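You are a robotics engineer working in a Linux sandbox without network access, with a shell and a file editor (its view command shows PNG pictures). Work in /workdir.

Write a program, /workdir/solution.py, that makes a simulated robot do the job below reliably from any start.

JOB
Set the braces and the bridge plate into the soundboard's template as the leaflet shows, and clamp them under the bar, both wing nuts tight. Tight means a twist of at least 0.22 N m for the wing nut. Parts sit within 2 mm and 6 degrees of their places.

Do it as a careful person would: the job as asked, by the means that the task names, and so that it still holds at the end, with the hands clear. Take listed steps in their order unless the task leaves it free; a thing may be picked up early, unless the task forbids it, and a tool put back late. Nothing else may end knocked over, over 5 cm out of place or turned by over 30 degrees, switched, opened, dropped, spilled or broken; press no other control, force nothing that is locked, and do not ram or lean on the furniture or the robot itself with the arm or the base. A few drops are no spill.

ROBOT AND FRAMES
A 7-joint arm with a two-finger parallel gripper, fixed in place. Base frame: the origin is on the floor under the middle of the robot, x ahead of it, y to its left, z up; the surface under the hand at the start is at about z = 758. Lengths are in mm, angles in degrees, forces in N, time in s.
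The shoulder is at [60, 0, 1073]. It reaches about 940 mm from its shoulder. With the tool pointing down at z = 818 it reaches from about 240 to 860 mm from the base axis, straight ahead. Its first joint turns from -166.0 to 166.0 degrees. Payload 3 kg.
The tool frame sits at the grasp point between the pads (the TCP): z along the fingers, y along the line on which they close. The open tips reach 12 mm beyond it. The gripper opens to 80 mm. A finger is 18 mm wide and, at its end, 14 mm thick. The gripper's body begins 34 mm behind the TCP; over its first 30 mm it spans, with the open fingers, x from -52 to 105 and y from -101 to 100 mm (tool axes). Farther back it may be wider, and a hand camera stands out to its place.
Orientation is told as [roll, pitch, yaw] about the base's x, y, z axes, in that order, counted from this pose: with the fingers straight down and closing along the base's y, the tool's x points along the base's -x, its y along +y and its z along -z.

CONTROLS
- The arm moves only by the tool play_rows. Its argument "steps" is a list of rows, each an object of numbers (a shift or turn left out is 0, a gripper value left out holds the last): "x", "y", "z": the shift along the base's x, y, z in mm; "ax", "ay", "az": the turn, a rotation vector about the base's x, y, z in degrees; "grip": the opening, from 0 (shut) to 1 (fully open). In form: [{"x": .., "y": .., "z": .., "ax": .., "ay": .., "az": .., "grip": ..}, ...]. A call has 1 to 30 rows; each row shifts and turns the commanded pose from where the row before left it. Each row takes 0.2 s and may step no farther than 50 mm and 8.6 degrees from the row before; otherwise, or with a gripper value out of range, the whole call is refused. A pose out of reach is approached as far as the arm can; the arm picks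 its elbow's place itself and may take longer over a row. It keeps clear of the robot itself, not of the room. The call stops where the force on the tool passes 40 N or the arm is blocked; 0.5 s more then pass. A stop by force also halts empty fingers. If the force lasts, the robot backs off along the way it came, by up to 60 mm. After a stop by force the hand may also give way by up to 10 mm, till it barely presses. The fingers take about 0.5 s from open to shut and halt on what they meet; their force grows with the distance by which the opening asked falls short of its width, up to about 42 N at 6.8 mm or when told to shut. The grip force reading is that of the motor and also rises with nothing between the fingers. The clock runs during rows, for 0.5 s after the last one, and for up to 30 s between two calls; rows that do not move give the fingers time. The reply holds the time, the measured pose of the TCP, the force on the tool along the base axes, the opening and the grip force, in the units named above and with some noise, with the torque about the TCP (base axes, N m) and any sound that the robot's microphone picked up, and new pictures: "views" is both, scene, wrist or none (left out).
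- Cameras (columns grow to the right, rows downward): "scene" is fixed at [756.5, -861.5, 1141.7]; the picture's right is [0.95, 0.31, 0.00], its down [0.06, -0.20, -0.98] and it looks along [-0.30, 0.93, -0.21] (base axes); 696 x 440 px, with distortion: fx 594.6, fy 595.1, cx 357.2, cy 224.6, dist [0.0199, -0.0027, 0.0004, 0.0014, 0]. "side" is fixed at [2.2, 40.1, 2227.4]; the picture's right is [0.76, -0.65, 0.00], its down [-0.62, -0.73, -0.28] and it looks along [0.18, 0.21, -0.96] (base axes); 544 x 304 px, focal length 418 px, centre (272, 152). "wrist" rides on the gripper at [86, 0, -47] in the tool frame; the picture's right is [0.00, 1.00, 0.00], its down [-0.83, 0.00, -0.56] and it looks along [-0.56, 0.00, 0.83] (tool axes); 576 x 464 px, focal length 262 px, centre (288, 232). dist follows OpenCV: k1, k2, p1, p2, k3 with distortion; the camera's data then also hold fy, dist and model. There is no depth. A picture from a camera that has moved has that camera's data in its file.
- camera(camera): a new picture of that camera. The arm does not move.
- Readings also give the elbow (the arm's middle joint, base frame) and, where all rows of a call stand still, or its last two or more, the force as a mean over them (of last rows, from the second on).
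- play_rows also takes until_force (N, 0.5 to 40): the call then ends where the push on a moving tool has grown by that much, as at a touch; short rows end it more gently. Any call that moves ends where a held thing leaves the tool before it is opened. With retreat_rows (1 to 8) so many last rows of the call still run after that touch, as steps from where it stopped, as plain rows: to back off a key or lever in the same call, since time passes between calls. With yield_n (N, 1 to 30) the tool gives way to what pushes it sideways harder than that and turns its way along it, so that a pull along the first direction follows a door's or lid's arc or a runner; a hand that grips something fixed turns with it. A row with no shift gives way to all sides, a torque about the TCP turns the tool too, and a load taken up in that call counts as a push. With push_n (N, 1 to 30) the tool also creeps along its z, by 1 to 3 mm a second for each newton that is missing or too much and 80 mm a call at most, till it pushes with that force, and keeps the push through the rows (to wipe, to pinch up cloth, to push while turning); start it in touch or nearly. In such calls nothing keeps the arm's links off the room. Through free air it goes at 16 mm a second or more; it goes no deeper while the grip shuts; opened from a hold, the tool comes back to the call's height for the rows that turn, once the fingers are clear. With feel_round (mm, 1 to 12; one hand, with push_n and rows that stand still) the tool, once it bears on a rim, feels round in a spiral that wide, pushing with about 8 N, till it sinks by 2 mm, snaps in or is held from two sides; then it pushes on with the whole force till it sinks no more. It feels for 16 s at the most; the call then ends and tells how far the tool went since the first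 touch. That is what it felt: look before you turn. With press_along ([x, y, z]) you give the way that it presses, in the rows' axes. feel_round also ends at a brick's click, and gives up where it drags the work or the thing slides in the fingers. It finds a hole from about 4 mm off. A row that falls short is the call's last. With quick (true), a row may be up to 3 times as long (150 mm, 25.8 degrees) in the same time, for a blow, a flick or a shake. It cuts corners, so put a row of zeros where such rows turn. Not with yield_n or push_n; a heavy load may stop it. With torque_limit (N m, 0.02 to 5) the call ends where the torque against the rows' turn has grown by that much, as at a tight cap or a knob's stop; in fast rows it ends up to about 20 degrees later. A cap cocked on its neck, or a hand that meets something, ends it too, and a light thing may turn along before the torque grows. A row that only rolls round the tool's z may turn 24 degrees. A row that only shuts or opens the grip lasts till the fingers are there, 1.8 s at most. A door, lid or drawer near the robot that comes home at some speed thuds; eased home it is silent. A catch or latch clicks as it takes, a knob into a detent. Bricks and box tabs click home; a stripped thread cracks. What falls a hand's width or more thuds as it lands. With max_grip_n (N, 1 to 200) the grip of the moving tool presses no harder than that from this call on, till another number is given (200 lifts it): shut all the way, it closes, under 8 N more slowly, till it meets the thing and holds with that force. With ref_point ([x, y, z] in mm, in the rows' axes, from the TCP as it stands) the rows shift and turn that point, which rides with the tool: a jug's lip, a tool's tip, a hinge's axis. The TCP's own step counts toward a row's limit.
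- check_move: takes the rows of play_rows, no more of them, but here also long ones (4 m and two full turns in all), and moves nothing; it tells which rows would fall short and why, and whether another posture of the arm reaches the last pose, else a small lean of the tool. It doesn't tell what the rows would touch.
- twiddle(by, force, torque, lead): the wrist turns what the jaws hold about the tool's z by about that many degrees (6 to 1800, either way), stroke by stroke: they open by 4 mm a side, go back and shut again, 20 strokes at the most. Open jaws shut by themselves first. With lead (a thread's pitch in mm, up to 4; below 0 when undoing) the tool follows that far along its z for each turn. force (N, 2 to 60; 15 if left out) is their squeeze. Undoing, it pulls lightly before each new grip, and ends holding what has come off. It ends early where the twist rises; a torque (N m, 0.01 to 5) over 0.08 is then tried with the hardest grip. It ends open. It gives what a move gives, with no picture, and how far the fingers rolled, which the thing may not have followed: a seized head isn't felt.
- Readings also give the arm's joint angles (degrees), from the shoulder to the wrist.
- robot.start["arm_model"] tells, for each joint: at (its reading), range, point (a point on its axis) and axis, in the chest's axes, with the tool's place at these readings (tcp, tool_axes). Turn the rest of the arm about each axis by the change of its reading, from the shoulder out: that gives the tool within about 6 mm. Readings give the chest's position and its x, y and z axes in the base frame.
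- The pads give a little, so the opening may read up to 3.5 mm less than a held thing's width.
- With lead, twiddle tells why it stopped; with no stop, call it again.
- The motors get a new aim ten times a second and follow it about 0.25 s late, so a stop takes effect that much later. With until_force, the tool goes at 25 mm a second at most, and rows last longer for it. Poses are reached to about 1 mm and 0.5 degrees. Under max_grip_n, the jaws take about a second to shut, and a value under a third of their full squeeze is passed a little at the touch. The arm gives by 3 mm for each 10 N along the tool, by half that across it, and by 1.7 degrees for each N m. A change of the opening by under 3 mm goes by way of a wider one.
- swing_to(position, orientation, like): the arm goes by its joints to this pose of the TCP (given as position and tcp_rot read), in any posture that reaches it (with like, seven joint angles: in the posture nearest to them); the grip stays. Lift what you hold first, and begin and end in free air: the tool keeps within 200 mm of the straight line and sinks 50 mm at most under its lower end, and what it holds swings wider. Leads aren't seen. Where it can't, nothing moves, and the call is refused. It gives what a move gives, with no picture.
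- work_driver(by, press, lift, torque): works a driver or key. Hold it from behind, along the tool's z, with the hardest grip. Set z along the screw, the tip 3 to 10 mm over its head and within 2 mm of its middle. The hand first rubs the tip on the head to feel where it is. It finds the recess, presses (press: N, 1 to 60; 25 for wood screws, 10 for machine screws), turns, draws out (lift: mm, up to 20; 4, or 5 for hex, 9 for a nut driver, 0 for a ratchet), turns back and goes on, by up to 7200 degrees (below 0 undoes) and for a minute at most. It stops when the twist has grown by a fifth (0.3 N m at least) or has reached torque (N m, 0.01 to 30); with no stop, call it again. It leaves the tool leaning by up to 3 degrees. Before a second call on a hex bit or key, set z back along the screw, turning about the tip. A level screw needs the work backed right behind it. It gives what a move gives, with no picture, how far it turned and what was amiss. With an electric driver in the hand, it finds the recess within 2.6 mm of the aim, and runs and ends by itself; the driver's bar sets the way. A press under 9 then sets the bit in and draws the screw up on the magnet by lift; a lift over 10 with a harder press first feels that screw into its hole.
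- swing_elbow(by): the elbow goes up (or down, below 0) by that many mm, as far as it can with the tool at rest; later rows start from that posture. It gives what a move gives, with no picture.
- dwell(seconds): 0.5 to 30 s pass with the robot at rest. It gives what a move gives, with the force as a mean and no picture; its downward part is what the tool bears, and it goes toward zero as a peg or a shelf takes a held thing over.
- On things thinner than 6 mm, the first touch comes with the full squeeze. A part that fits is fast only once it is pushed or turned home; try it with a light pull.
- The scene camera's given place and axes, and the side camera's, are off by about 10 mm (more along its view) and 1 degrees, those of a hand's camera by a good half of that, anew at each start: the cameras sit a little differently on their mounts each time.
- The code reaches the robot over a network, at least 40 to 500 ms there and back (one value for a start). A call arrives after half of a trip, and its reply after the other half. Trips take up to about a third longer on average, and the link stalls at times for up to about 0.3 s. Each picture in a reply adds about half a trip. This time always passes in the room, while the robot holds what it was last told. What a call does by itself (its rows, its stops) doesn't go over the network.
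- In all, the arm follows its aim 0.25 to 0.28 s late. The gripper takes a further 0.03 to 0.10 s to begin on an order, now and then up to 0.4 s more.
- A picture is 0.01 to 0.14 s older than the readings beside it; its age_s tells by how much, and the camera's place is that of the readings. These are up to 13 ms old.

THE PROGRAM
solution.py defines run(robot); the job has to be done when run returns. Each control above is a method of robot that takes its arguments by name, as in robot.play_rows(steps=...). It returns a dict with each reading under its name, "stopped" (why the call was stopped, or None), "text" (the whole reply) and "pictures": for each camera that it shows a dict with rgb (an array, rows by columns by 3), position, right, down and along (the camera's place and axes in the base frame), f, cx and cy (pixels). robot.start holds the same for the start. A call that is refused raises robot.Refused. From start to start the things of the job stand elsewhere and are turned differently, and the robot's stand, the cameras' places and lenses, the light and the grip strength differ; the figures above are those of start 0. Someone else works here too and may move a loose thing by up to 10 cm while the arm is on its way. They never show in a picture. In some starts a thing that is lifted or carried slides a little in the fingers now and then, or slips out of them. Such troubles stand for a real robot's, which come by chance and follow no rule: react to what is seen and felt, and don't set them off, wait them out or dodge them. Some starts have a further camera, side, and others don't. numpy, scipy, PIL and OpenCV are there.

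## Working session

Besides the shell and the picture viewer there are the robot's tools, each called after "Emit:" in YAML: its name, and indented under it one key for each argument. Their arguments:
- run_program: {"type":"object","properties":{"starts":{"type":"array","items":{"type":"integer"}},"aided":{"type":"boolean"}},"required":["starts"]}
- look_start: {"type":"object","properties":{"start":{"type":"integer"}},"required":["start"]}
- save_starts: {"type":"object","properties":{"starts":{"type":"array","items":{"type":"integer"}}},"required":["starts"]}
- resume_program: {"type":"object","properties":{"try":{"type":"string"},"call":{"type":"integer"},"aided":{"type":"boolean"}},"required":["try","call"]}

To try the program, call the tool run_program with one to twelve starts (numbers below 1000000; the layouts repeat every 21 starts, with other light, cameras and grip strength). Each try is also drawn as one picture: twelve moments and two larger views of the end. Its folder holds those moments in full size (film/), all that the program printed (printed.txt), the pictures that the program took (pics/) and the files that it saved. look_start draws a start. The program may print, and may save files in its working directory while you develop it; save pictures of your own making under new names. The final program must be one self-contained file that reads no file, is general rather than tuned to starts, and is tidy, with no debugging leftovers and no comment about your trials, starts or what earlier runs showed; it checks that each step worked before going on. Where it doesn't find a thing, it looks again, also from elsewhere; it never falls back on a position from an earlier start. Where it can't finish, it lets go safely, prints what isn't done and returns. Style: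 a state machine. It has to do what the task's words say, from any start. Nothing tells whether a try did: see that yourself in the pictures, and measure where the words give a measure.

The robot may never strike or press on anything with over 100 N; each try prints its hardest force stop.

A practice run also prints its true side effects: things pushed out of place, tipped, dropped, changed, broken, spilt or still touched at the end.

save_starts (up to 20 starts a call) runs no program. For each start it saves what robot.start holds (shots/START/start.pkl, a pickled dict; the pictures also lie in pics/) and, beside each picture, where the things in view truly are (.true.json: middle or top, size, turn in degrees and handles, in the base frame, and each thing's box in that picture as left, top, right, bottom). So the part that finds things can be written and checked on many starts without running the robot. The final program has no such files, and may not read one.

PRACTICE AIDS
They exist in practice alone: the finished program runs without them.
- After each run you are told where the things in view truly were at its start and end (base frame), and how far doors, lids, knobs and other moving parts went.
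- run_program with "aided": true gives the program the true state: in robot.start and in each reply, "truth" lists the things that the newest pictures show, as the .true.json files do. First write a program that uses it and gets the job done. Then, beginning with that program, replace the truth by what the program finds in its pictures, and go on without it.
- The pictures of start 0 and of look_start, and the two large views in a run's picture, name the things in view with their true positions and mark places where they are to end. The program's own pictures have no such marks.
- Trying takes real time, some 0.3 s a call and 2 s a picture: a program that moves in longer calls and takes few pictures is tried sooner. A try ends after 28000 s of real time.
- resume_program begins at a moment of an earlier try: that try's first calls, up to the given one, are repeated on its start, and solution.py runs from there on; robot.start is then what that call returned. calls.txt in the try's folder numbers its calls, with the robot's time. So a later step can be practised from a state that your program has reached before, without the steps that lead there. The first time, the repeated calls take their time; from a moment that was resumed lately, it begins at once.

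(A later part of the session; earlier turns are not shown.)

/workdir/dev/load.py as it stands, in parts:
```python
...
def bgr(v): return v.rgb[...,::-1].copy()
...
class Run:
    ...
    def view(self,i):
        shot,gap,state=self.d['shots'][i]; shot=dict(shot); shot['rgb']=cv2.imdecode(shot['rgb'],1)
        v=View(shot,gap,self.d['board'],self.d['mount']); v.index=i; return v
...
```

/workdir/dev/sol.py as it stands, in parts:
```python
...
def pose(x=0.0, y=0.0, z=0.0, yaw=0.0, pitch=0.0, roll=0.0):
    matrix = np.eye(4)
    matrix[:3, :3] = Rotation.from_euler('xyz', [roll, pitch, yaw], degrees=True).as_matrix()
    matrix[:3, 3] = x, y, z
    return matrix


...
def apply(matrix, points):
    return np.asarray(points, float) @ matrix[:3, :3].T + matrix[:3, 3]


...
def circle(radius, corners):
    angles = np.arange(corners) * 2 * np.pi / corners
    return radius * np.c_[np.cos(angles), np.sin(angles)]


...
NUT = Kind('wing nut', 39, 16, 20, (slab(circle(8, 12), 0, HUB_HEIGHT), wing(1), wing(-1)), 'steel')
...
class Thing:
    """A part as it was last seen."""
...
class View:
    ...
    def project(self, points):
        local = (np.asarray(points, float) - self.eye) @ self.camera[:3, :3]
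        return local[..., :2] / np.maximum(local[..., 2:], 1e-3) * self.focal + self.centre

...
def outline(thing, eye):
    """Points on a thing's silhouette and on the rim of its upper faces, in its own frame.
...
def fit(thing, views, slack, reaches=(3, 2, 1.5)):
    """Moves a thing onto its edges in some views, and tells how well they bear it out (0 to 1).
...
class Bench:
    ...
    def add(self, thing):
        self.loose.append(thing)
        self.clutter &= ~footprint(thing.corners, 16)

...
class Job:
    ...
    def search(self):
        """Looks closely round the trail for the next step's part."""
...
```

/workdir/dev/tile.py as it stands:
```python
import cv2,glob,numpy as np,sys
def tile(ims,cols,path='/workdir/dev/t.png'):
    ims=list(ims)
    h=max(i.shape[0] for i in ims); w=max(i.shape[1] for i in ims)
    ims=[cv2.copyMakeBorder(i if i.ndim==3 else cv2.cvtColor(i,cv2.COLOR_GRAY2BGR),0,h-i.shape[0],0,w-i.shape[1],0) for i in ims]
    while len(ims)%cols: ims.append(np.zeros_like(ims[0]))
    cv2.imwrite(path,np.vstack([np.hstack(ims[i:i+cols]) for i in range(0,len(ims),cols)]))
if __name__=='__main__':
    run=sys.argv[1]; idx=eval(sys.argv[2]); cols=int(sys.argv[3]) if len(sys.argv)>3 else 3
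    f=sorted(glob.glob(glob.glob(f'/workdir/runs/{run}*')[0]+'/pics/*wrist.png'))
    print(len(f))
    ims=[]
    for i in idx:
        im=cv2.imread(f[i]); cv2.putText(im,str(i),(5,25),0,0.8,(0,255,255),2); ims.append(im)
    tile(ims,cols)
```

```bash
cd /workdir && grep -n "" runs/040_start38/log.txt | grep -v -E "correct|take/lower" | sed -n '/wing nut t/,$p' | cut -c1-220 | head -120; grep loose runs/040_start38/log.txt | head -1
```

```text
221:choose wing nut t 658.9 pic 61
222:   part [ 310.32 -173.43    0.  ] 176 grasp (array([ 0. ,  0. , 14.2]), 0, array([0., 0.]), 28, np.float64(0.0)) slide False cpu 0
223:take wing nut t 658.9 pic 61
224:   fit take/hover wing nut [-0.23 -0.17  0.    0.    0.   -0.01] 0.7 pics [61]
226:   play take/come_down/lower {'until_force': 5}  [ 0.29  1.38  0.49  0.28 -0.16 -0.36] F [ 0.28 -0.42 -0.1 ] T [0.0, -0.02, 0.0] gap 28.5
228:carry wing nut t 672.2 pic 62
229:   EXC carry/travel the part has left the hand at [ 158.77 -165.53   47.95] gap 0.0 t 681.6 stopped in row 9: the held thing left the tool; the commanded pose is now the measured one
230:  TROUBLE the part has left the hand
231:recover wing nut t 681.6 pic 62
232:search wing nut t 683.5 pic 62
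233:   trace wing nut from [ 265. -185.   22.] to [ 158.74 -165.52   33.7 ] 128 -> [ 278.26 -160.7     1.23] [ 3.32 -2.62 68.41]  0.15 pics [62, 63, 64]
234:survey wing nut t 693.5 pic 65
235:   loose [('wing n', 328, -65, 0, 47), ('wing n', 274, -163, 0, 118)] cpu 7
236:choose wing nut t 739.7 pic 76
237:   part [327.93 -64.92   0.  ] 47 grasp (array([ 0. ,  0. , 14.2]), 0, array([0., 0.]), 28, np.float64(0.0)) slide False cpu 0
238:take wing nut t 739.7 pic 76
239:   fit take/hover wing nut [-0.29 -0.02  0.    0.    0.    0.33] 0.82 pics [76]
241:   play take/come_down/lower {'until_force': 5}  [ 0.79  0.3   0.07  0.23 -0.18 -0.1 ] F [ 0.42 -0.14  0.5 ] T [0.0, 0.0, 0.0] gap 27.8
243:carry wing nut t 755.2 pic 77
244:   EXC carry/travel the part has left the hand at [-265.92   -5.42   36.09] gap 0.0 t 774.0 stopped in row 14: the held thing left the tool; the commanded pose is now the measured one
245:  TROUBLE the part has left the hand
246:recover wing nut t 774.0 pic 77
247:search wing nut t 776.1 pic 77
248:   trace wing nut from [-271.6  -113.05   22.  ] to [-266.16   -5.5    22.2 ] 168 -> [-269.5  -112.67   -2.77] [-16.19  -8.69 -42.77]  0.1 pics [77, 78, 79]
249:survey wing nut t 785.4 pic 80
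250:   trace wing nut from [-271.6  -113.05   22.  ] to [-266.16   -5.5    22.2 ] 168 -> [-267.25 -111.82    1.03] [ -0.03   2.7  132.69]  0.21 pics [86, 87, 84]
251:   trace wing nut from [ 580.69 -150.55    0.  ] to [ 580.69 -150.55    0.  ] 170 -> [584.52 -80.77   1.18] [ -1.57  -0.52 126.75]  0.4 pics [81, 82, 80]
252:   trace wing nut from [-277.25 -112.82    0.  ] to [-277.25 -112.82    0.  ] 170 -> [-267.35 -111.82    0.91] [  0.26   2.73 132.43]  0.21 pics [86, 87, 84]
253:   trace wing nut from [588.1  -79.49   0.  ] to [588.1  -79.49   0.  ] 170 -> [584.18 -80.1    1.24] [ -4.45  -1.69 167.14]  0.45 pics [82, 81, 80]
254:   trace wing nut from [588.28 -29.01   0.  ] to [588.28 -29.01   0.  ] 170 -> [583.63 -29.96   1.23] [  -6.21   -1.84 -172.  ]  0.46 pics [82, 81, 80]
255:   trace wing nut from [596.11  59.09   0.  ] to [596.11  59.09   0.  ] 170 -> [622.18  34.79   7.84] [-26.65  -0.55 145.11]  0.28 pics [82, 81, 83]
256:   trace wing nut from [-230. -130.   24.] to [-130.  -10.   24.] 170 -> [-211.48    2.19   69.45] [ 10.3   17.49 -18.99]  0.21 pics [87, 86, 88]
257:   trace wing nut from [-230.   10.   24.] to [-130.  130.   24.] 170 -> [-216.16   -1.41   80.95] [ -17.98    0.36 -129.15]  0.27 pics [87, 88, 86]
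258:   trace wing nut from [-110. -130.   24.] to [-10. -10.  24.] 170 -> [-47.01 -58.14  34.3 ] [-2.06 -0.12 45.78]  0.14 pics [87, 88, 89]
259:   trace wing nut from [-110.   10.   24.] to [-10. 130.  24.] 170 -> [41.78 24.74 33.49] [  -7.29   -3.03 -162.62]  0.19 pics [88, 87, 86]
260:   trace wing nut from [  10. -130.   24.] to [110. -10.  24.] 170 -> [ 40.29 -28.45  35.01] [  7.03   3.54 164.09]  0.15 pics [89, 88, 87]
261:   trace wing nut from [10. 10. 24.] to [110. 130.  24.] 170 -> [54.12 20.65 44.12] [ 1.73 31.12 11.57]  0.13 pics [88, 89, 83]
262:   trace wing nut from [ 130. -130.   24.] to [230. -10.  24.] 170 -> [ 268.03 -158.96   11.99] [ 7.01 -9.67 -6.81]  0.27 pics [89, 83, 88]
263:   trace wing nut from [130.  10.  24.] to [230. 130.  24.] 170 -> [211.48   1.28  64.42] [-2.72 29.85 45.34]  0.2 pics [83, 89, 88]
264:   loose [('wing n', 274, -162, 0, 124)] cpu 40
265:search wing nut t 832.6 pic 91
266:   trace wing nut from [583.63 -29.96   1.23] to [583.63 -29.96   1.23] -172 -> [585.78 -30.65   1.1 ] [-3.52 -3.1  67.61]  0.34 pics [91, 92, 93]
267:choose wing nut t 875.6 pic 94
268:   part [ 274.26 -161.77    0.  ] 124 grasp (array([ 0. ,  0. , 14.2]), -14, array([0., 0.]), 24, np.float64(4.0)) slide False cpu 0
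269:take wing nut t 875.6 pic 94
270:   fit take/hover wing nut [-0.76 -0.79  0.    0.    0.   -4.22] 0.05 pics [94]
272:   play take/come_down/lower {'until_force': 5}  [-0.99  0.    1.5   0.45  0.01  0.21] F [ 0.78  0.07 -0.5 ] T [0.02, -0.02, 0.05] gap 24.3
274:carry wing nut t 892.8 pic 95
275:start_nut wing nut t 918.5 pic 95
277:   play start_nut/lower {'until_force': 3} in row 8: TOUCH [-0.42 -0.34 -0.9  -0.18 -0.04  0.16] F [-0.92  0.07  0.9 ] T [0.01, -0.02, 0.0] gap 13.0
278:   play start_nut/press {'push_n': 4, 'press_along': [0, 0, -1]}  [  1.49   2.27  -1.2    0.    -0.55 179.56] F [ 0.64 -0.78  4.5 ] T [0.0, 0.02, -0.05] gap 13.0
280:   play start_nut/lower {'until_force': 3} in row 7: TOUCH [-0.14  0.51 -0.8   0.04 -0.01  0.26] F [-0.07 -1.06  0.2 ] T [0.03, 0.01, 0.0] gap 13.0
281:   play start_nut/press {'push_n': 5, 'press_along': [0, 0, -1], 'feel_round': 2}  [-0.56 -0.48 -2.    0.63  0.24  0.86] F [ 0.22 -0.21  4.81] T [0.04, -0.01, -0.01] gap 12.3
282:   play start_nut/press {'push_n': 4, 'press_along': [0, 0, -1]}  [  2.55   0.08  -2.2    0.28   0.35 179.66] F [-0.28 -0.57  4.3 ] T [-0.03, 0.01, -0.01] gap 12.3
283:  TROUBLE the wing nut is not between the fingers
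284:recover wing nut t 968.4 pic 95
285:search wing nut t 969.7 pic 95
286:   trace wing nut from [-265.   -0.   47.] to [-204.12   -0.39   78.2 ] -93 -> [-330.3   -23.94    1.4 ] [ -19.21   18.34 -153.94]  0.07 pics [95, 96, 97]
287:survey wing nut t 983.5 pic 98
288:   trace wing nut from [-265.   -0.   47.] to [-204.12   -0.39   78.2 ] -93 -> [-223.3    16.26   18.86] [  7.63   4.03 -87.07]  0.17 pics [104, 105, 102]
289:   trace wing nut from [ 581.02 -150.66    0.  ] to [ 581.02 -150.66    0.  ] 170 -> [584.96 -80.34   0.79] [ -2.17  -1.68 111.69]  0.43 pics [99, 100, 98]
290:   trace wing nut from [-276.62 -112.84    0.  ] to [-276.62 -112.84    0.  ] 170 -> [-276.3  -112.84   -0.55] [ -7.4  -17.81 -35.84]  0.17 pics [104, 105, 102]
291:   trace wing nut from [588.63 -79.5    0.  ] to [588.63 -79.5    0.  ] 170 -> [584.89 -80.59   0.86] [-1.03 -1.29 73.57]  0.47 pics [100, 99, 98]
292:   trace wing nut from [588.25 -28.93   0.  ] to [588.25 -28.93   0.  ] 170 -> [584.65 -29.55   0.49] [ 1.75 -5.34 79.74]  0.46 pics [100, 99, 98]
293:   trace wing nut from [596.19  59.49   0.  ] to [596.19  59.49   0.  ] 170 -> [629.11  31.42   1.78] [-23.82   5.04  82.77]  0.31 pics [100, 99, 101]
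294:   trace wing nut from [-230. -130.   24.] to [-130.  -10.   24.] 170 -> [-267.5  -112.04    1.56] [  2.71   3.38 131.4 ]  0.21 pics [105, 104, 106]
295:   trace wing nut from [-230.   10.   24.] to [-130.  130.   24.] 170 -> [-222.89    5.84   48.89] [ -4.18  34.57 102.5 ]  0.3 pics [105, 106, 104]
296:   trace wing nut from [-110. -130.   24.] to [-10. -10.  24.] 170 -> [-46.05 -57.86  36.15] [  -3.79    2.02 -129.96]  0.11 pics [105, 106, 107]
297:   trace wing nut from [-110.   10.   24.] to [-10. 130.  24.] 170 -> [37.79 19.09 45.51] [   0.59  -36.45 -166.88]  0.16 pics [106, 105, 104]
298:   trace wing nut from [  10. -130.   24.] to [110. -10.  24.] 170 -> [ 39.8  -28.66  34.14] [  7.74   1.66 162.36]  0.11 pics [107, 106, 105]
299:   trace wing nut from [10. 10. 24.] to [110. 130.  24.] 170 -> [ 95.01 -20.89  25.82] [ -13.05   -1.24 -164.06]  0.13 pics [106, 107, 101]
300:   trace wing nut from [ 130. -130.   24.] to [230. -10.  24.] 170 -> [ 129.66 -134.77   14.41] [-7.66  1.83 22.88]  0.22 pics [107, 101, 106]
301:   trace wing nut from [130.  10.  24.] to [230. 130.  24.] 170 -> [210.98   0.79  64.29] [-2.37 29.79 43.71]  0.2 pics [101, 107, 106]
302:   loose [('wing n', -331, -32, 0, 18)] cpu 38
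303:search wing nut t 1034.6 pic 109
304:   trace wing nut from [584.89 -80.59   0.86] to [584.89 -80.59   0.86] 74 -> [585.18 -29.79   0.73] [ 3.17 -1.91 15.24]  0.42 pics [109, 110, 111]
305:choose wing nut t 1077.2 pic 112
306:   part [-330.64  -32.38    0.  ] 18 grasp (array([ 0. ,  0. , 14.2]), 152, array([0., 0.]), 28, np.float64(4.0)) slide False cpu 0
307:take wing nut t 1077.2 pic 112
308:   fit take/hover wing nut [ 0.86  0.15  0.    0.    0.   -4.24] 0.08 pics [112]
310:   play take/come_down/lower {'until_force': 5}  [-0.5   2.21 -0.33 -0.1   0.01 -0.24] F [ 0.07  0.21 -0.1 ] T [-0.02, 0.01, -0.03] gap 27.9
312:  TROUBLE the wing nut is not between the fingers
313:recover wing nut t 1094.5 pic 113
314:search wing nut t 1097.8 pic 113
315:   trace wing nut from [-330.64  -32.38    0.  ] to [-330.64  -32.38    0.  ] 18 -> [-350.25  -35.93    1.12] [  -6.45    1.04 -166.47]  0.12 pics [113, 114, 115]
316:survey wing nut t 1109.7 pic 116
317:   trace wing nut from [-330.64  -32.38    0.  ] to [-330.64  -32.38    0.  ] 18 -> [-346.71  -40.05    9.34] [ 1.46 28.16 14.79]  0.2 pics [122, 123, 121]
318:   trace wing nut from [ 580.64 -150.54    0.  ] to [ 580.64 -150.54    0.  ] 170 -> [584.91 -79.62   0.13] [ 1.94 -4.05 59.84]  0.4 pics [117, 118, 116]
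319:   trace wing nut from [-276.59 -112.8     0.  ] to [-276.59 -112.8     0.  ] 170 -> [-267.27 -114.      2.07] [ 11.14  13.77 131.5 ]  0.18 pics [122, 123, 120]
320:   trace wing nut from [587.67 -79.44   0.  ] to [587.67 -79.44   0.  ] 170 -> [585.01 -80.1    0.24] [ -2.09  -0.28 148.25]  0.41 pics [118, 117, 116]
321:   trace wing nut from [587.56 -28.43   0.  ] to [587.56 -28.43   0.  ] 170 -> [584.41 -29.65   0.01] [ 1.93 -3.81 88.06]  0.46 pics [118, 117, 116]
322:   trace wing nut from [596.1   59.54   0.  ] to [596.1   59.54   0.  ] 170 -> [615.75  32.79   4.59] [ -13.56  -12.84 -157.84]  0.28 pics [118, 117, 119]
323:   trace wing nut from [-230. -130.   24.] to [-130.  -10.   24.] 170 -> [-267.24 -112.5     1.85] [  2.97   6.05 124.13]  0.23 pics [123, 122, 124]
324:   trace wing nut from [-230.   10.   24.] to [-130.  130.   24.] 170 -> [-224.05    3.27   53.16] [ -2.54  37.98 107.32]  0.31 pics [123, 124, 122]
325:   trace wing nut from [-110. -130.   24.] to [-10. -10.  24.] 170 -> [-27.6   39.99  37.48] [  7.41   0.45 -39.37]  0.14 pics [123, 124, 125]
326:   trace wing nut from [-110.   10.   24.] to [-10. 130.  24.] 170 -> [38.86 19.02 44.13] [   3.86  -32.75 -168.01]  0.18 pics [124, 123, 122]
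327:   trace wing nut from [  10. -130.   24.] to [110. -10.  24.] 170 -> [ 44.38 -25.89  34.02] [  1.17 -12.81 -20.41]  0.13 pics [125, 124, 123]
328:   trace wing nut from [10. 10. 24.] to [110. 130.  24.] 170 -> [54.84 20.7  44.47] [  -2.43  -29.59 -169.84]  0.16 pics [124, 125, 119]
329:   trace wing nut from [ 130. -130.   24.] to [230. -10.  24.] 170 -> [ 153.91 -132.8    21.58] [ -0.78  -0.54 155.2 ]  0.15 pics [125, 119, 124]
330:   trace wing nut from [130.  10.  24.] to [230. 130.  24.] 170 -> [211.13   1.34  65.82] [-1.79 28.38 44.89]  0.19 pics [119, 125, 124]
331:   loose [('wing n', -355, -32, 0, -6)] cpu 39
332:search wing nut t 1160.5 pic 127
333:   trace wing nut from [584.41 -29.65   0.01] to [584.41 -29.65   0.01] 88 -> [585.11 -29.71   0.97] [ -0.66  -5.12 103.68]  0.34 pics [127, 128, 129]
334:choose wing nut t 1202.7 pic 130
335:   part [-355.47  -31.51    0.  ] -6 grasp None slide (0.0, 0.0, array([0., 0.]), array([ 4.96, 14.16])) cpu 2
336:slide_clear wing nut t 1202.7 pic 130
337:   fit slide_clear/hover wing nut [ 0.11 -0.42  0.    0.    0.   -4.43] 0.01 pics [130]
338:  TROUBLE the wing nut is not where it was
339:recover wing nut t 1215.2 pic 131
340:survey wing nut t 1217.9 pic 131
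341:   loose [('wing n', 13, 193, 0, 145), ('wing n', -290, 237, 0, 112)] cpu 8
342:choose wing nut t 1262.8 pic 142
343:  TROUBLE the hand has no room at the wing nut
344:recover wing nut t 1262.8 pic 142
345:search wing nut t 1268.6 pic 142
346:   trace wing nut from [-355.47  -31.51    0.  ] to [-355.47  -31.51    0.  ] -6 -> [-351.68  -37.43    1.45] [ -6.27  -1.86 -56.83]  0.1 pics [142, 143, 144]
347:choose wing nut t 1280.4 pic 145
348:  TROUBLE the hand has no room at the wing nut
349:recover wing nut t 1280.4 pic 145
350:survey wing nut t 1285.3 pic 145
   loose [('wing n', 310, -173, 0, 176), ('wing n', 328, -65, 0, 47), ('flat n', 496, -17, 0, -88), ('finger', 256, 88, 0, 17), ('wide s', -366, -81, 0, -89), ('clamp ', -4, -184, 0, 3), ('finger', 359, -121, 0, -5), ('finger', 409, -32, 0, -47), ('long t', -444, -12, 0, -79), ('blue-m', -324, -45, 0, -88), ('red-ma', -259, -80, 0, 90), ('short ', 256, -139, 0, 87), ('finger', 305, 127, 0, 78), ('bridge', 358, 44, 14, 9)] cpu 20
```

```bash
cd /workdir/dev && cat show3.py show4.py; cat > o.py <<'EOF'
from load import *
R=Run('040_start38')
ims=[]
def zoom(v,p,size=300,Z=4):
    c=v.project(np.array(p,float)); M=np.array([[Z,0,size/2-Z*c[0]],[0,Z,size/2-Z*c[1]]])
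    im=cv2.warpAffine(bgr(v),M,(size,size),flags=cv2.INTER_CUBIC); cv2.putText(im,str(v.index),(5,15),0,0.5,(0,255,255)); return im
for i,p in [(61,(310,-173,8)),(62,(274,-162,8)),(63,(274,-162,8)),(64,(274,-162,8)),(94,(274,-162,8)),(77,(-275,-112,8)),(78,(-275,-112,8)),(79,(-275,-112,8)),(112,(-331,-32,8)),(142,(-355,-32,8)),(143,(-355,-32,8)),(144,(-355,-32,8)),(91,(585,-30,8)),(92,(585,-30,8)),(93,(585,-30,8))]:
    ims.append(zoom(R.view(i),p,300,3))
cv2.imwrite('t.png',np.vstack([np.hstack(ims[k:k+5]) for k in (0,5,10)]))
EOF
python3 o.py
```

```text
# show3.py cols RUN:pic ...  (full pictures from several runs)
from load import *
ims=[];Rs={}
for a in sys.argv[2:]:
    r,i=a.split(':'); R=Rs.setdefault(r,None) or Run(r); Rs[r]=R
    im=bgr(R.view(int(i))); cv2.putText(im,a,(5,25),0,0.7,(0,255,255),2); ims.append(im)
tile(ims,int(sys.argv[1]))
# show4.py RUN cols pics : zoomed crops with the fitted model as a wire frame
from load import *
R=Run(sys.argv[1]); ims=[]
for a in sys.argv[3:]:
    i=int(a); v=R.view(i); f=[f for f in R.fits if i in f[5] and 'pick_up' not in f[0]][-1]; t=Thing(KN[f[1]],f[3])
    px=np.clip(v.project(np.concatenate(t.corners)),0,[576,464]); c=(px.min(0)+px.max(0))/2; size=330
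    Z=min(4,size/(np.ptp(px,axis=0).max()+20)); M=np.array([[Z,0,size/2-Z*c[0]],[0,Z,size/2-Z*c[1]]])
    im=cv2.warpAffine(bgr(v),M,(size,size),flags=cv2.INTER_CUBIC)
    for p in v.project(apply(t.pose,outline(t,v.eye)[0])): cv2.circle(im,tuple(np.round((M@[*p,1])*16).astype(int).tolist()),24,(255,0,255),-1,cv2.LINE_AA,4)
    cv2.putText(im,f'{i} {f[1][-6:]} {f[4]:.2f}',(5,20),0,0.6,(0,255,255),2); ims.append(im)
tile(ims,int(sys.argv[2]))
```

View /workdir/dev/t.png

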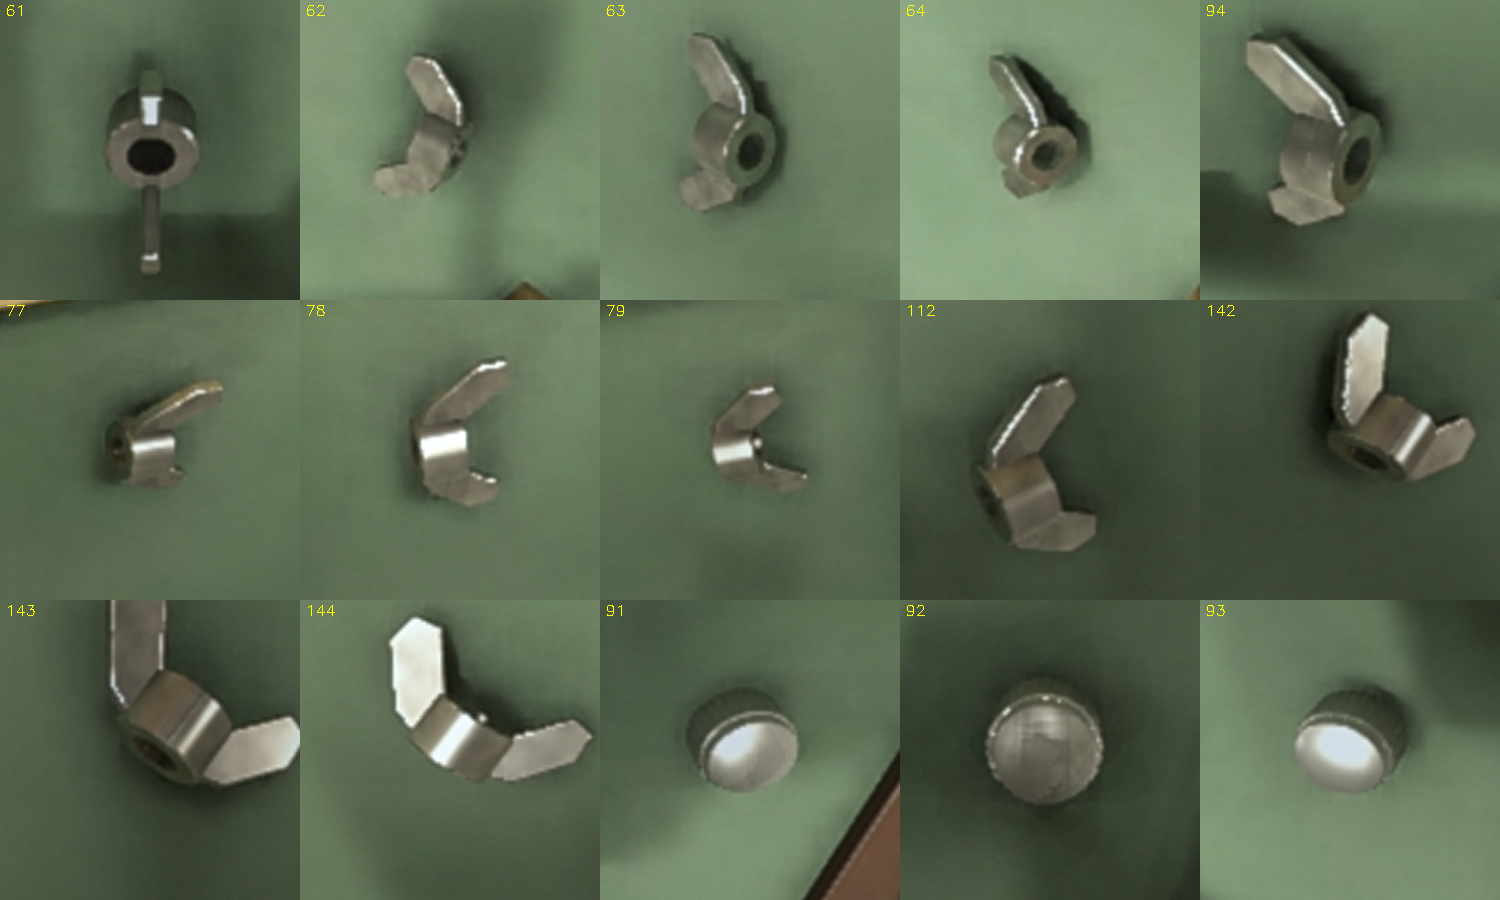

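```bash
cd /workdir && cat > dev/p.py <<'EOF'
import glob,re,collections
tot=collections.Counter(); drop=collections.Counter()
for f in sorted(glob.glob('runs/*/log.txt')):
    L=open(f).read().split('\n'); cur=None; out=[]
    n=0
    for i,l in enumerate(L):
        m=re.match(r'^(\w+) (.*) t ([\d.]+) pic',l)
        if m:
            cur=m.groups()
            if cur[0]=='carry': tot[cur[1]]+=1; n+=1
        if 'EXC' in l and 'left the hand' in l:
            drop[cur[1]]+=1; t=re.search(r' t ([\d.]+)',l)
            out.append(f'{cur[0]}:{cur[1][:6]}#{n}+{float(t.group(1))-float(cur[2]):.0f}s' if t else cur[1])
    if n>=8: print(f.split('/')[1],n,out)
for k in tot: print(k,tot[k],drop[k])
EOF
python3 dev/p.py; cat dev/tail_x11.py
```

```text
016_start12 15 []
016_start4 10 ['seat:flat n#10+1s']
017_start1 11 ['carry:finger#6+3s', 'carry:finger#9+4s']
017_start20 15 ['carry:blue-m#3+2s']
017_start7 14 []
017_start9 14 []
019_start1 15 ['carry:flat n#10+6s']
019_start3 14 []
020_start11 16 ['carry:wing n#14+11s']
020_start14 15 []
020_start2 14 []
021_start5 17 []
022_start5 18 []
022_start6 47 []
023_start15 14 []
023_start4 16 ['carry:bridge#1+2s', 'carry:wing n#14+14s']
023_start7 39 []
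028_start16 14 []
028_start18 15 []
028_start19 15 []
028_start7 17 ['carry:wing n#15+10s']
032_start5 15 []
033_start21 14 []
033_start26 14 []
033_start27 14 []
033_start29 14 []
033_start30 14 []
040_start31 15 ['carry:flat n#10+2s']
040_start34 14 []
040_start38 18 ['carry:bridge#1+9s', 'carry:finger#7+4s', 'carry:wing n#15+9s', 'carry:wing n#16+19s']
040_start41 15 []
040_start47 16 ['carry:wing n#13+23s', 'carry:wing n#14+16s']
bridge plate 43 3
red-marked cross brace 54 0
blue-marked cross brace 54 2
long tone bar 42 0
short tone bar 46 0
finger brace 155 3
flat neck graft 32 3
wide shoulder brace 56 0
clamp bar 25 0
wing nut 57 7
# put braces on their backs on purpose, then let the program recover them
_init=Job.__init__
def __init__(self,robot):
    _init(self,robot); self.steps=[SLOTS[4],SLOTS[5],SLOTS[10],SLOTS[3]]; self.spoil=True; self.n=0
Job.__init__=__init__
_ledges=ledges; _seats_for=seats_for; _pg=plan_grasp
def plan_grasp(thing,seats,room,shoulder,limit=np.inf):
    j=_J['job']
    if j.spoil and thing in j.bench.loose:
        if thing.kind is postures(j.steps[0][0])[2] or j.n>6: j.spoil=False
        else:
            L=postures(j.steps[0][0])[1]; ways=_ledges(L,_seats_for(*j.steps[0]),room,shoulder)
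            seats=[w@pose(yaw=180)@pose(y=1.5*(thing.kind is L)) for w in ways]
    return _pg(thing,seats,room,shoulder,limit)
_seat=Job.seat
def seat(self):
    if not self.spoil: return _seat(self)
    self.arm.lower(self.line_up(0)[2, 3] - 3, 3); self.arm.rise(1); self.let_go(); self.n+=1
    self.trail=[self.grasp.seat@pose(0,9,-18)]; self.rounds=0
    return self.search
Job.seat=seat
_su=Job.stand_up
def stand_up(self): return seat(self) if self.spoil else _su(self)
Job.stand_up=stand_up
_done=Job.step_done
def step_done(self,thing): _done(self,thing); self.spoil=True; self.n=0
Job.step_done=step_done
_choose=Job.choose
def choose(self):
    if self.steps[0][0] is LONG_BAR: return None
    return _choose(self)
Job.choose=choose
```

```bash
cd /workdir/dev && cat > o.py <<'EOF'
from load import *
np.set_printoptions(precision=1,suppress=True,linewidth=200)
R=Run('040_start38')
ims=[]
def zoom(v,t,size=380):
    px=v.project(np.concatenate(t.corners)); c=(px.min(0)+px.max(0))/2; Z=size/(np.ptp(px,axis=0).max()+14)
    M=np.array([[Z,0,size/2-Z*c[0]],[0,Z,size/2-Z*c[1]]])
    im=cv2.warpAffine(bgr(v),M,(size,size),flags=cv2.INTER_CUBIC)
    for p in v.project(apply(t.pose,outline(t,v.eye)[0])): cv2.circle(im,tuple(np.round((M@[*p,1])*16).astype(int).tolist()),24,(255,0,255),-1,cv2.LINE_AA,4)
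    cv2.putText(im,str(v.index),(5,15),0,0.5,(0,255,255)); return im
def lying(x,y,yaw,roll): return pose(x,y,8,yaw)@pose(pitch=roll)@pose(roll=-90)@pose(z=-8)
for pics,p in [((62,63,64,94),(274,-162)),((77,78,79),(-276,-113)),((142,143,144),(-350,-36))]:
    vs=[R.view(i) for i in pics]; res=[]
    for yaw in range(0,360,15):
        for roll in (-20,20):
            res.append(fit(Thing(NUT,lying(*p,yaw,roll)),vs,(3,3,3,5,5,5),(9,6,3,2,1.5)))
    t,s=max(res,key=lambda r:r[1])
    for k in range(3): t,s=fit(t,vs,(3,3,3,9,9,9),(3,2,1.5))
    print(s,t.pose[:3,3],'axis elev',np.degrees(np.arcsin(t.pose[2,2])),'roll',np.degrees(np.arcsin(t.pose[2,0])),'lowest',[c[:,2].min() for c in t.corners])
    ims+=[zoom(v,t) for v in vs]
ims+=[ims[0]*0]*2
cv2.imwrite('t.png',np.vstack([np.hstack(ims[k:k+4]) for k in (0,4,8)]))
EOF
python3 o.py
```

```text
0.09347526155703177 [ 267.1 -162.1    4.3] axis elev 13.778527058874346 roll 21.490724054746085 lowest [np.float64(-3.3498464184933745), np.float64(5.800734592336915), np.float64(-1.0495222504395647)]
0.4608535319908197 [-274.4 -104.     7.5] axis elev -1.0923921168698232 roll -19.317318143132713 lowest [np.float64(-0.5200494852496007), np.float64(-0.5830826785694825), np.float64(8.240302087633557)]
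0.2232185880811892 [-354.8  -33.2   11.7] axis elev -32.78609183564177 roll -1.3587132858735027 lowest [np.float64(-0.3997727248986056), np.float64(-0.6962718283817626), np.float64(-0.008629689972529775)]
```

View /workdir/dev/t.png

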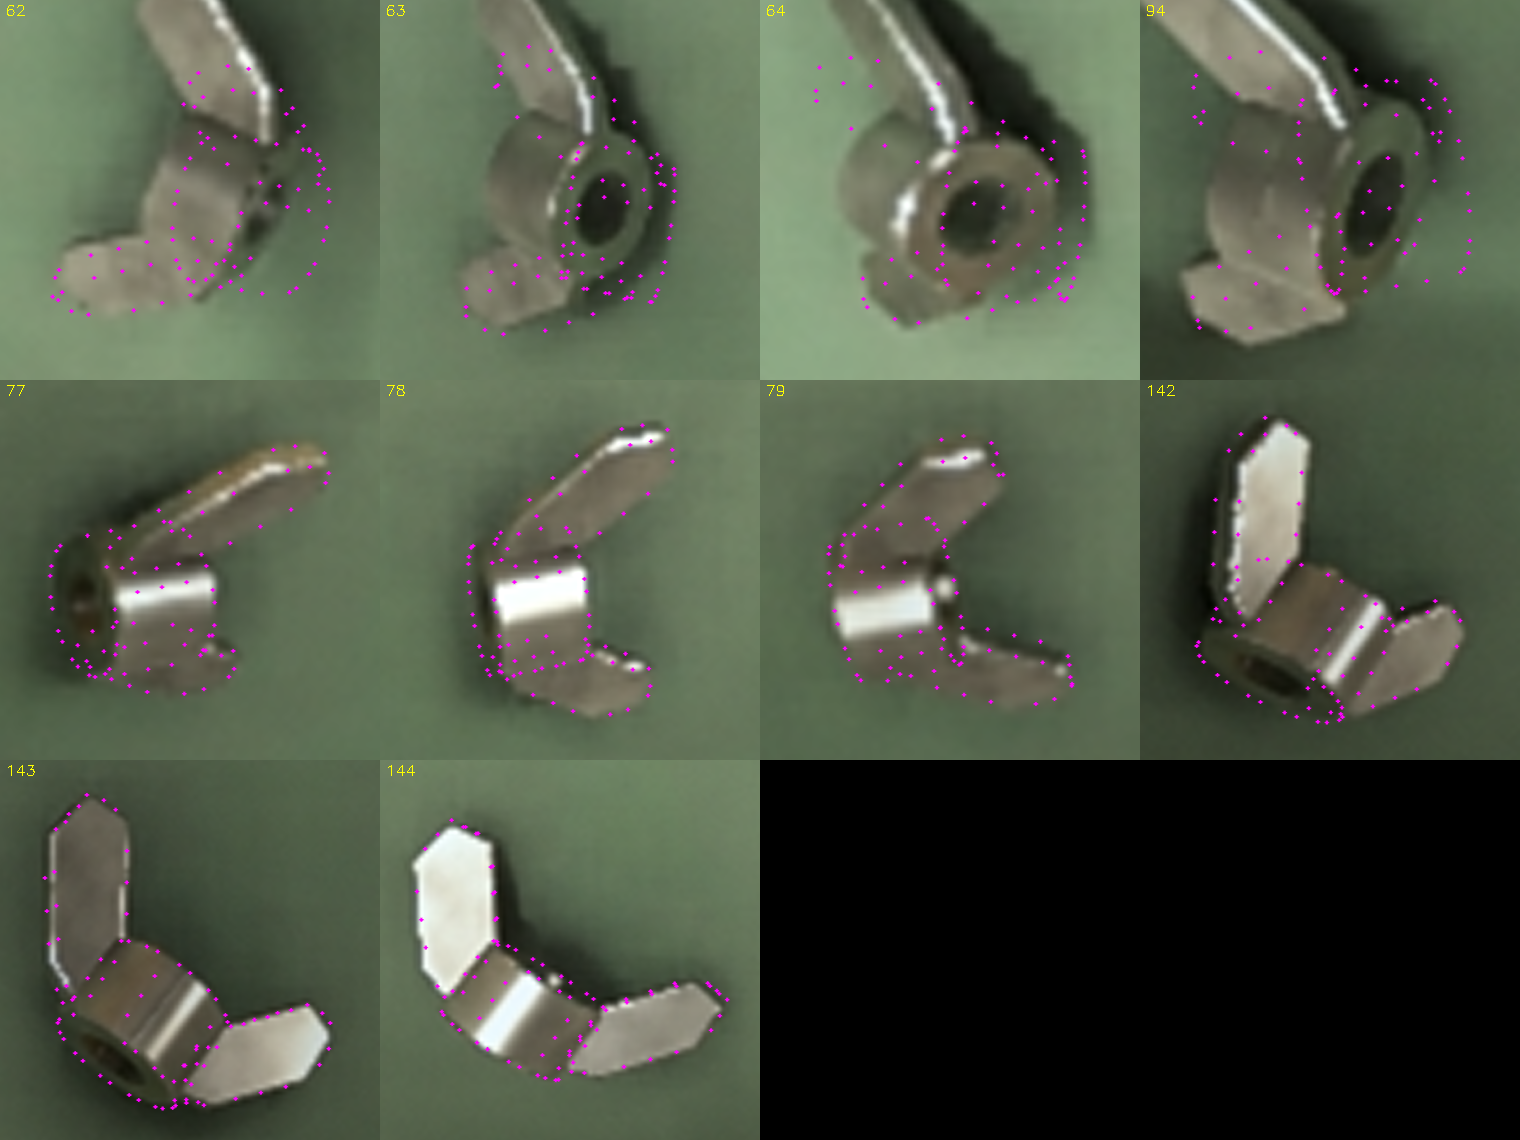

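```bash
cd /workdir/dev && cat > o.py <<'EOF'
from load import *
np.set_printoptions(precision=1,suppress=True,linewidth=200)
R=Run('040_start38')
ims=[]
def zoom(v,t,size=380):
    px=v.project(np.concatenate(t.corners)); c=(px.min(0)+px.max(0))/2; Z=size/(np.ptp(px,axis=0).max()+14)
    M=np.array([[Z,0,size/2-Z*c[0]],[0,Z,size/2-Z*c[1]]])
    im=cv2.warpAffine(bgr(v),M,(size,size),flags=cv2.INTER_CUBIC)
    for p in v.project(apply(t.pose,outline(t,v.eye)[0])): cv2.circle(im,tuple(np.round((M@[*p,1])*16).astype(int).tolist()),24,(255,0,255),-1,cv2.LINE_AA,4)
    cv2.putText(im,str(v.index),(5,15),0,0.5,(0,255,255)); return im
def lying(x,y,yaw,roll): return pose(x,y,8,yaw)@pose(pitch=roll)@pose(roll=-90)@pose(z=-8)
for pics,p in [((62,63,64,94),(273,-156)),((112,113,114),(-331,-32))]:
    vs=[R.view(i) for i in pics]; res=[]
    if pics[0]==112: vs=vs[:1]
    for yaw in range(0,360,15):
        for roll in (-20,20):
          for d in ((0,0),(0,6),(6,0),(-6,0),(0,-6)):
            res.append(fit(Thing(NUT,lying(*np.add(p,d),yaw,roll)),vs,(3,3,3,5,5,5),(9,6,3,2,1.5)))
    t,s=max(res,key=lambda r:r[1])
    for k in range(3): t,s=fit(t,vs,(3,3,3,9,9,9),(3,2,1.5))
    print(s,t.pose[:3,3],'axis elev',np.degrees(np.arcsin(t.pose[2,2])),'roll',np.degrees(np.arcsin(t.pose[2,0])),'lowest',[c[:,2].min() for c in t.corners])
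    ims+=[zoom(v,t) for v in vs]
cv2.imwrite('t.png',np.hstack(ims))
EOF
python3 o.py
```

```text
0.45789217594641324 [ 273.3 -163.6   12.1] axis elev -32.93810003710154 roll 0.01198746494131723 lowest [np.float64(-0.04585228131523955), np.float64(-0.024965134265364952), np.float64(-0.031032535454707855)]
0.2844529162066396 [-362.1  -17.3  -51.7] axis elev 17.34514962238531 roll 15.666714841539854 lowest [np.float64(-59.150627166601964), np.float64(-50.91235626883122), np.float64(-55.176842475961614)]
```

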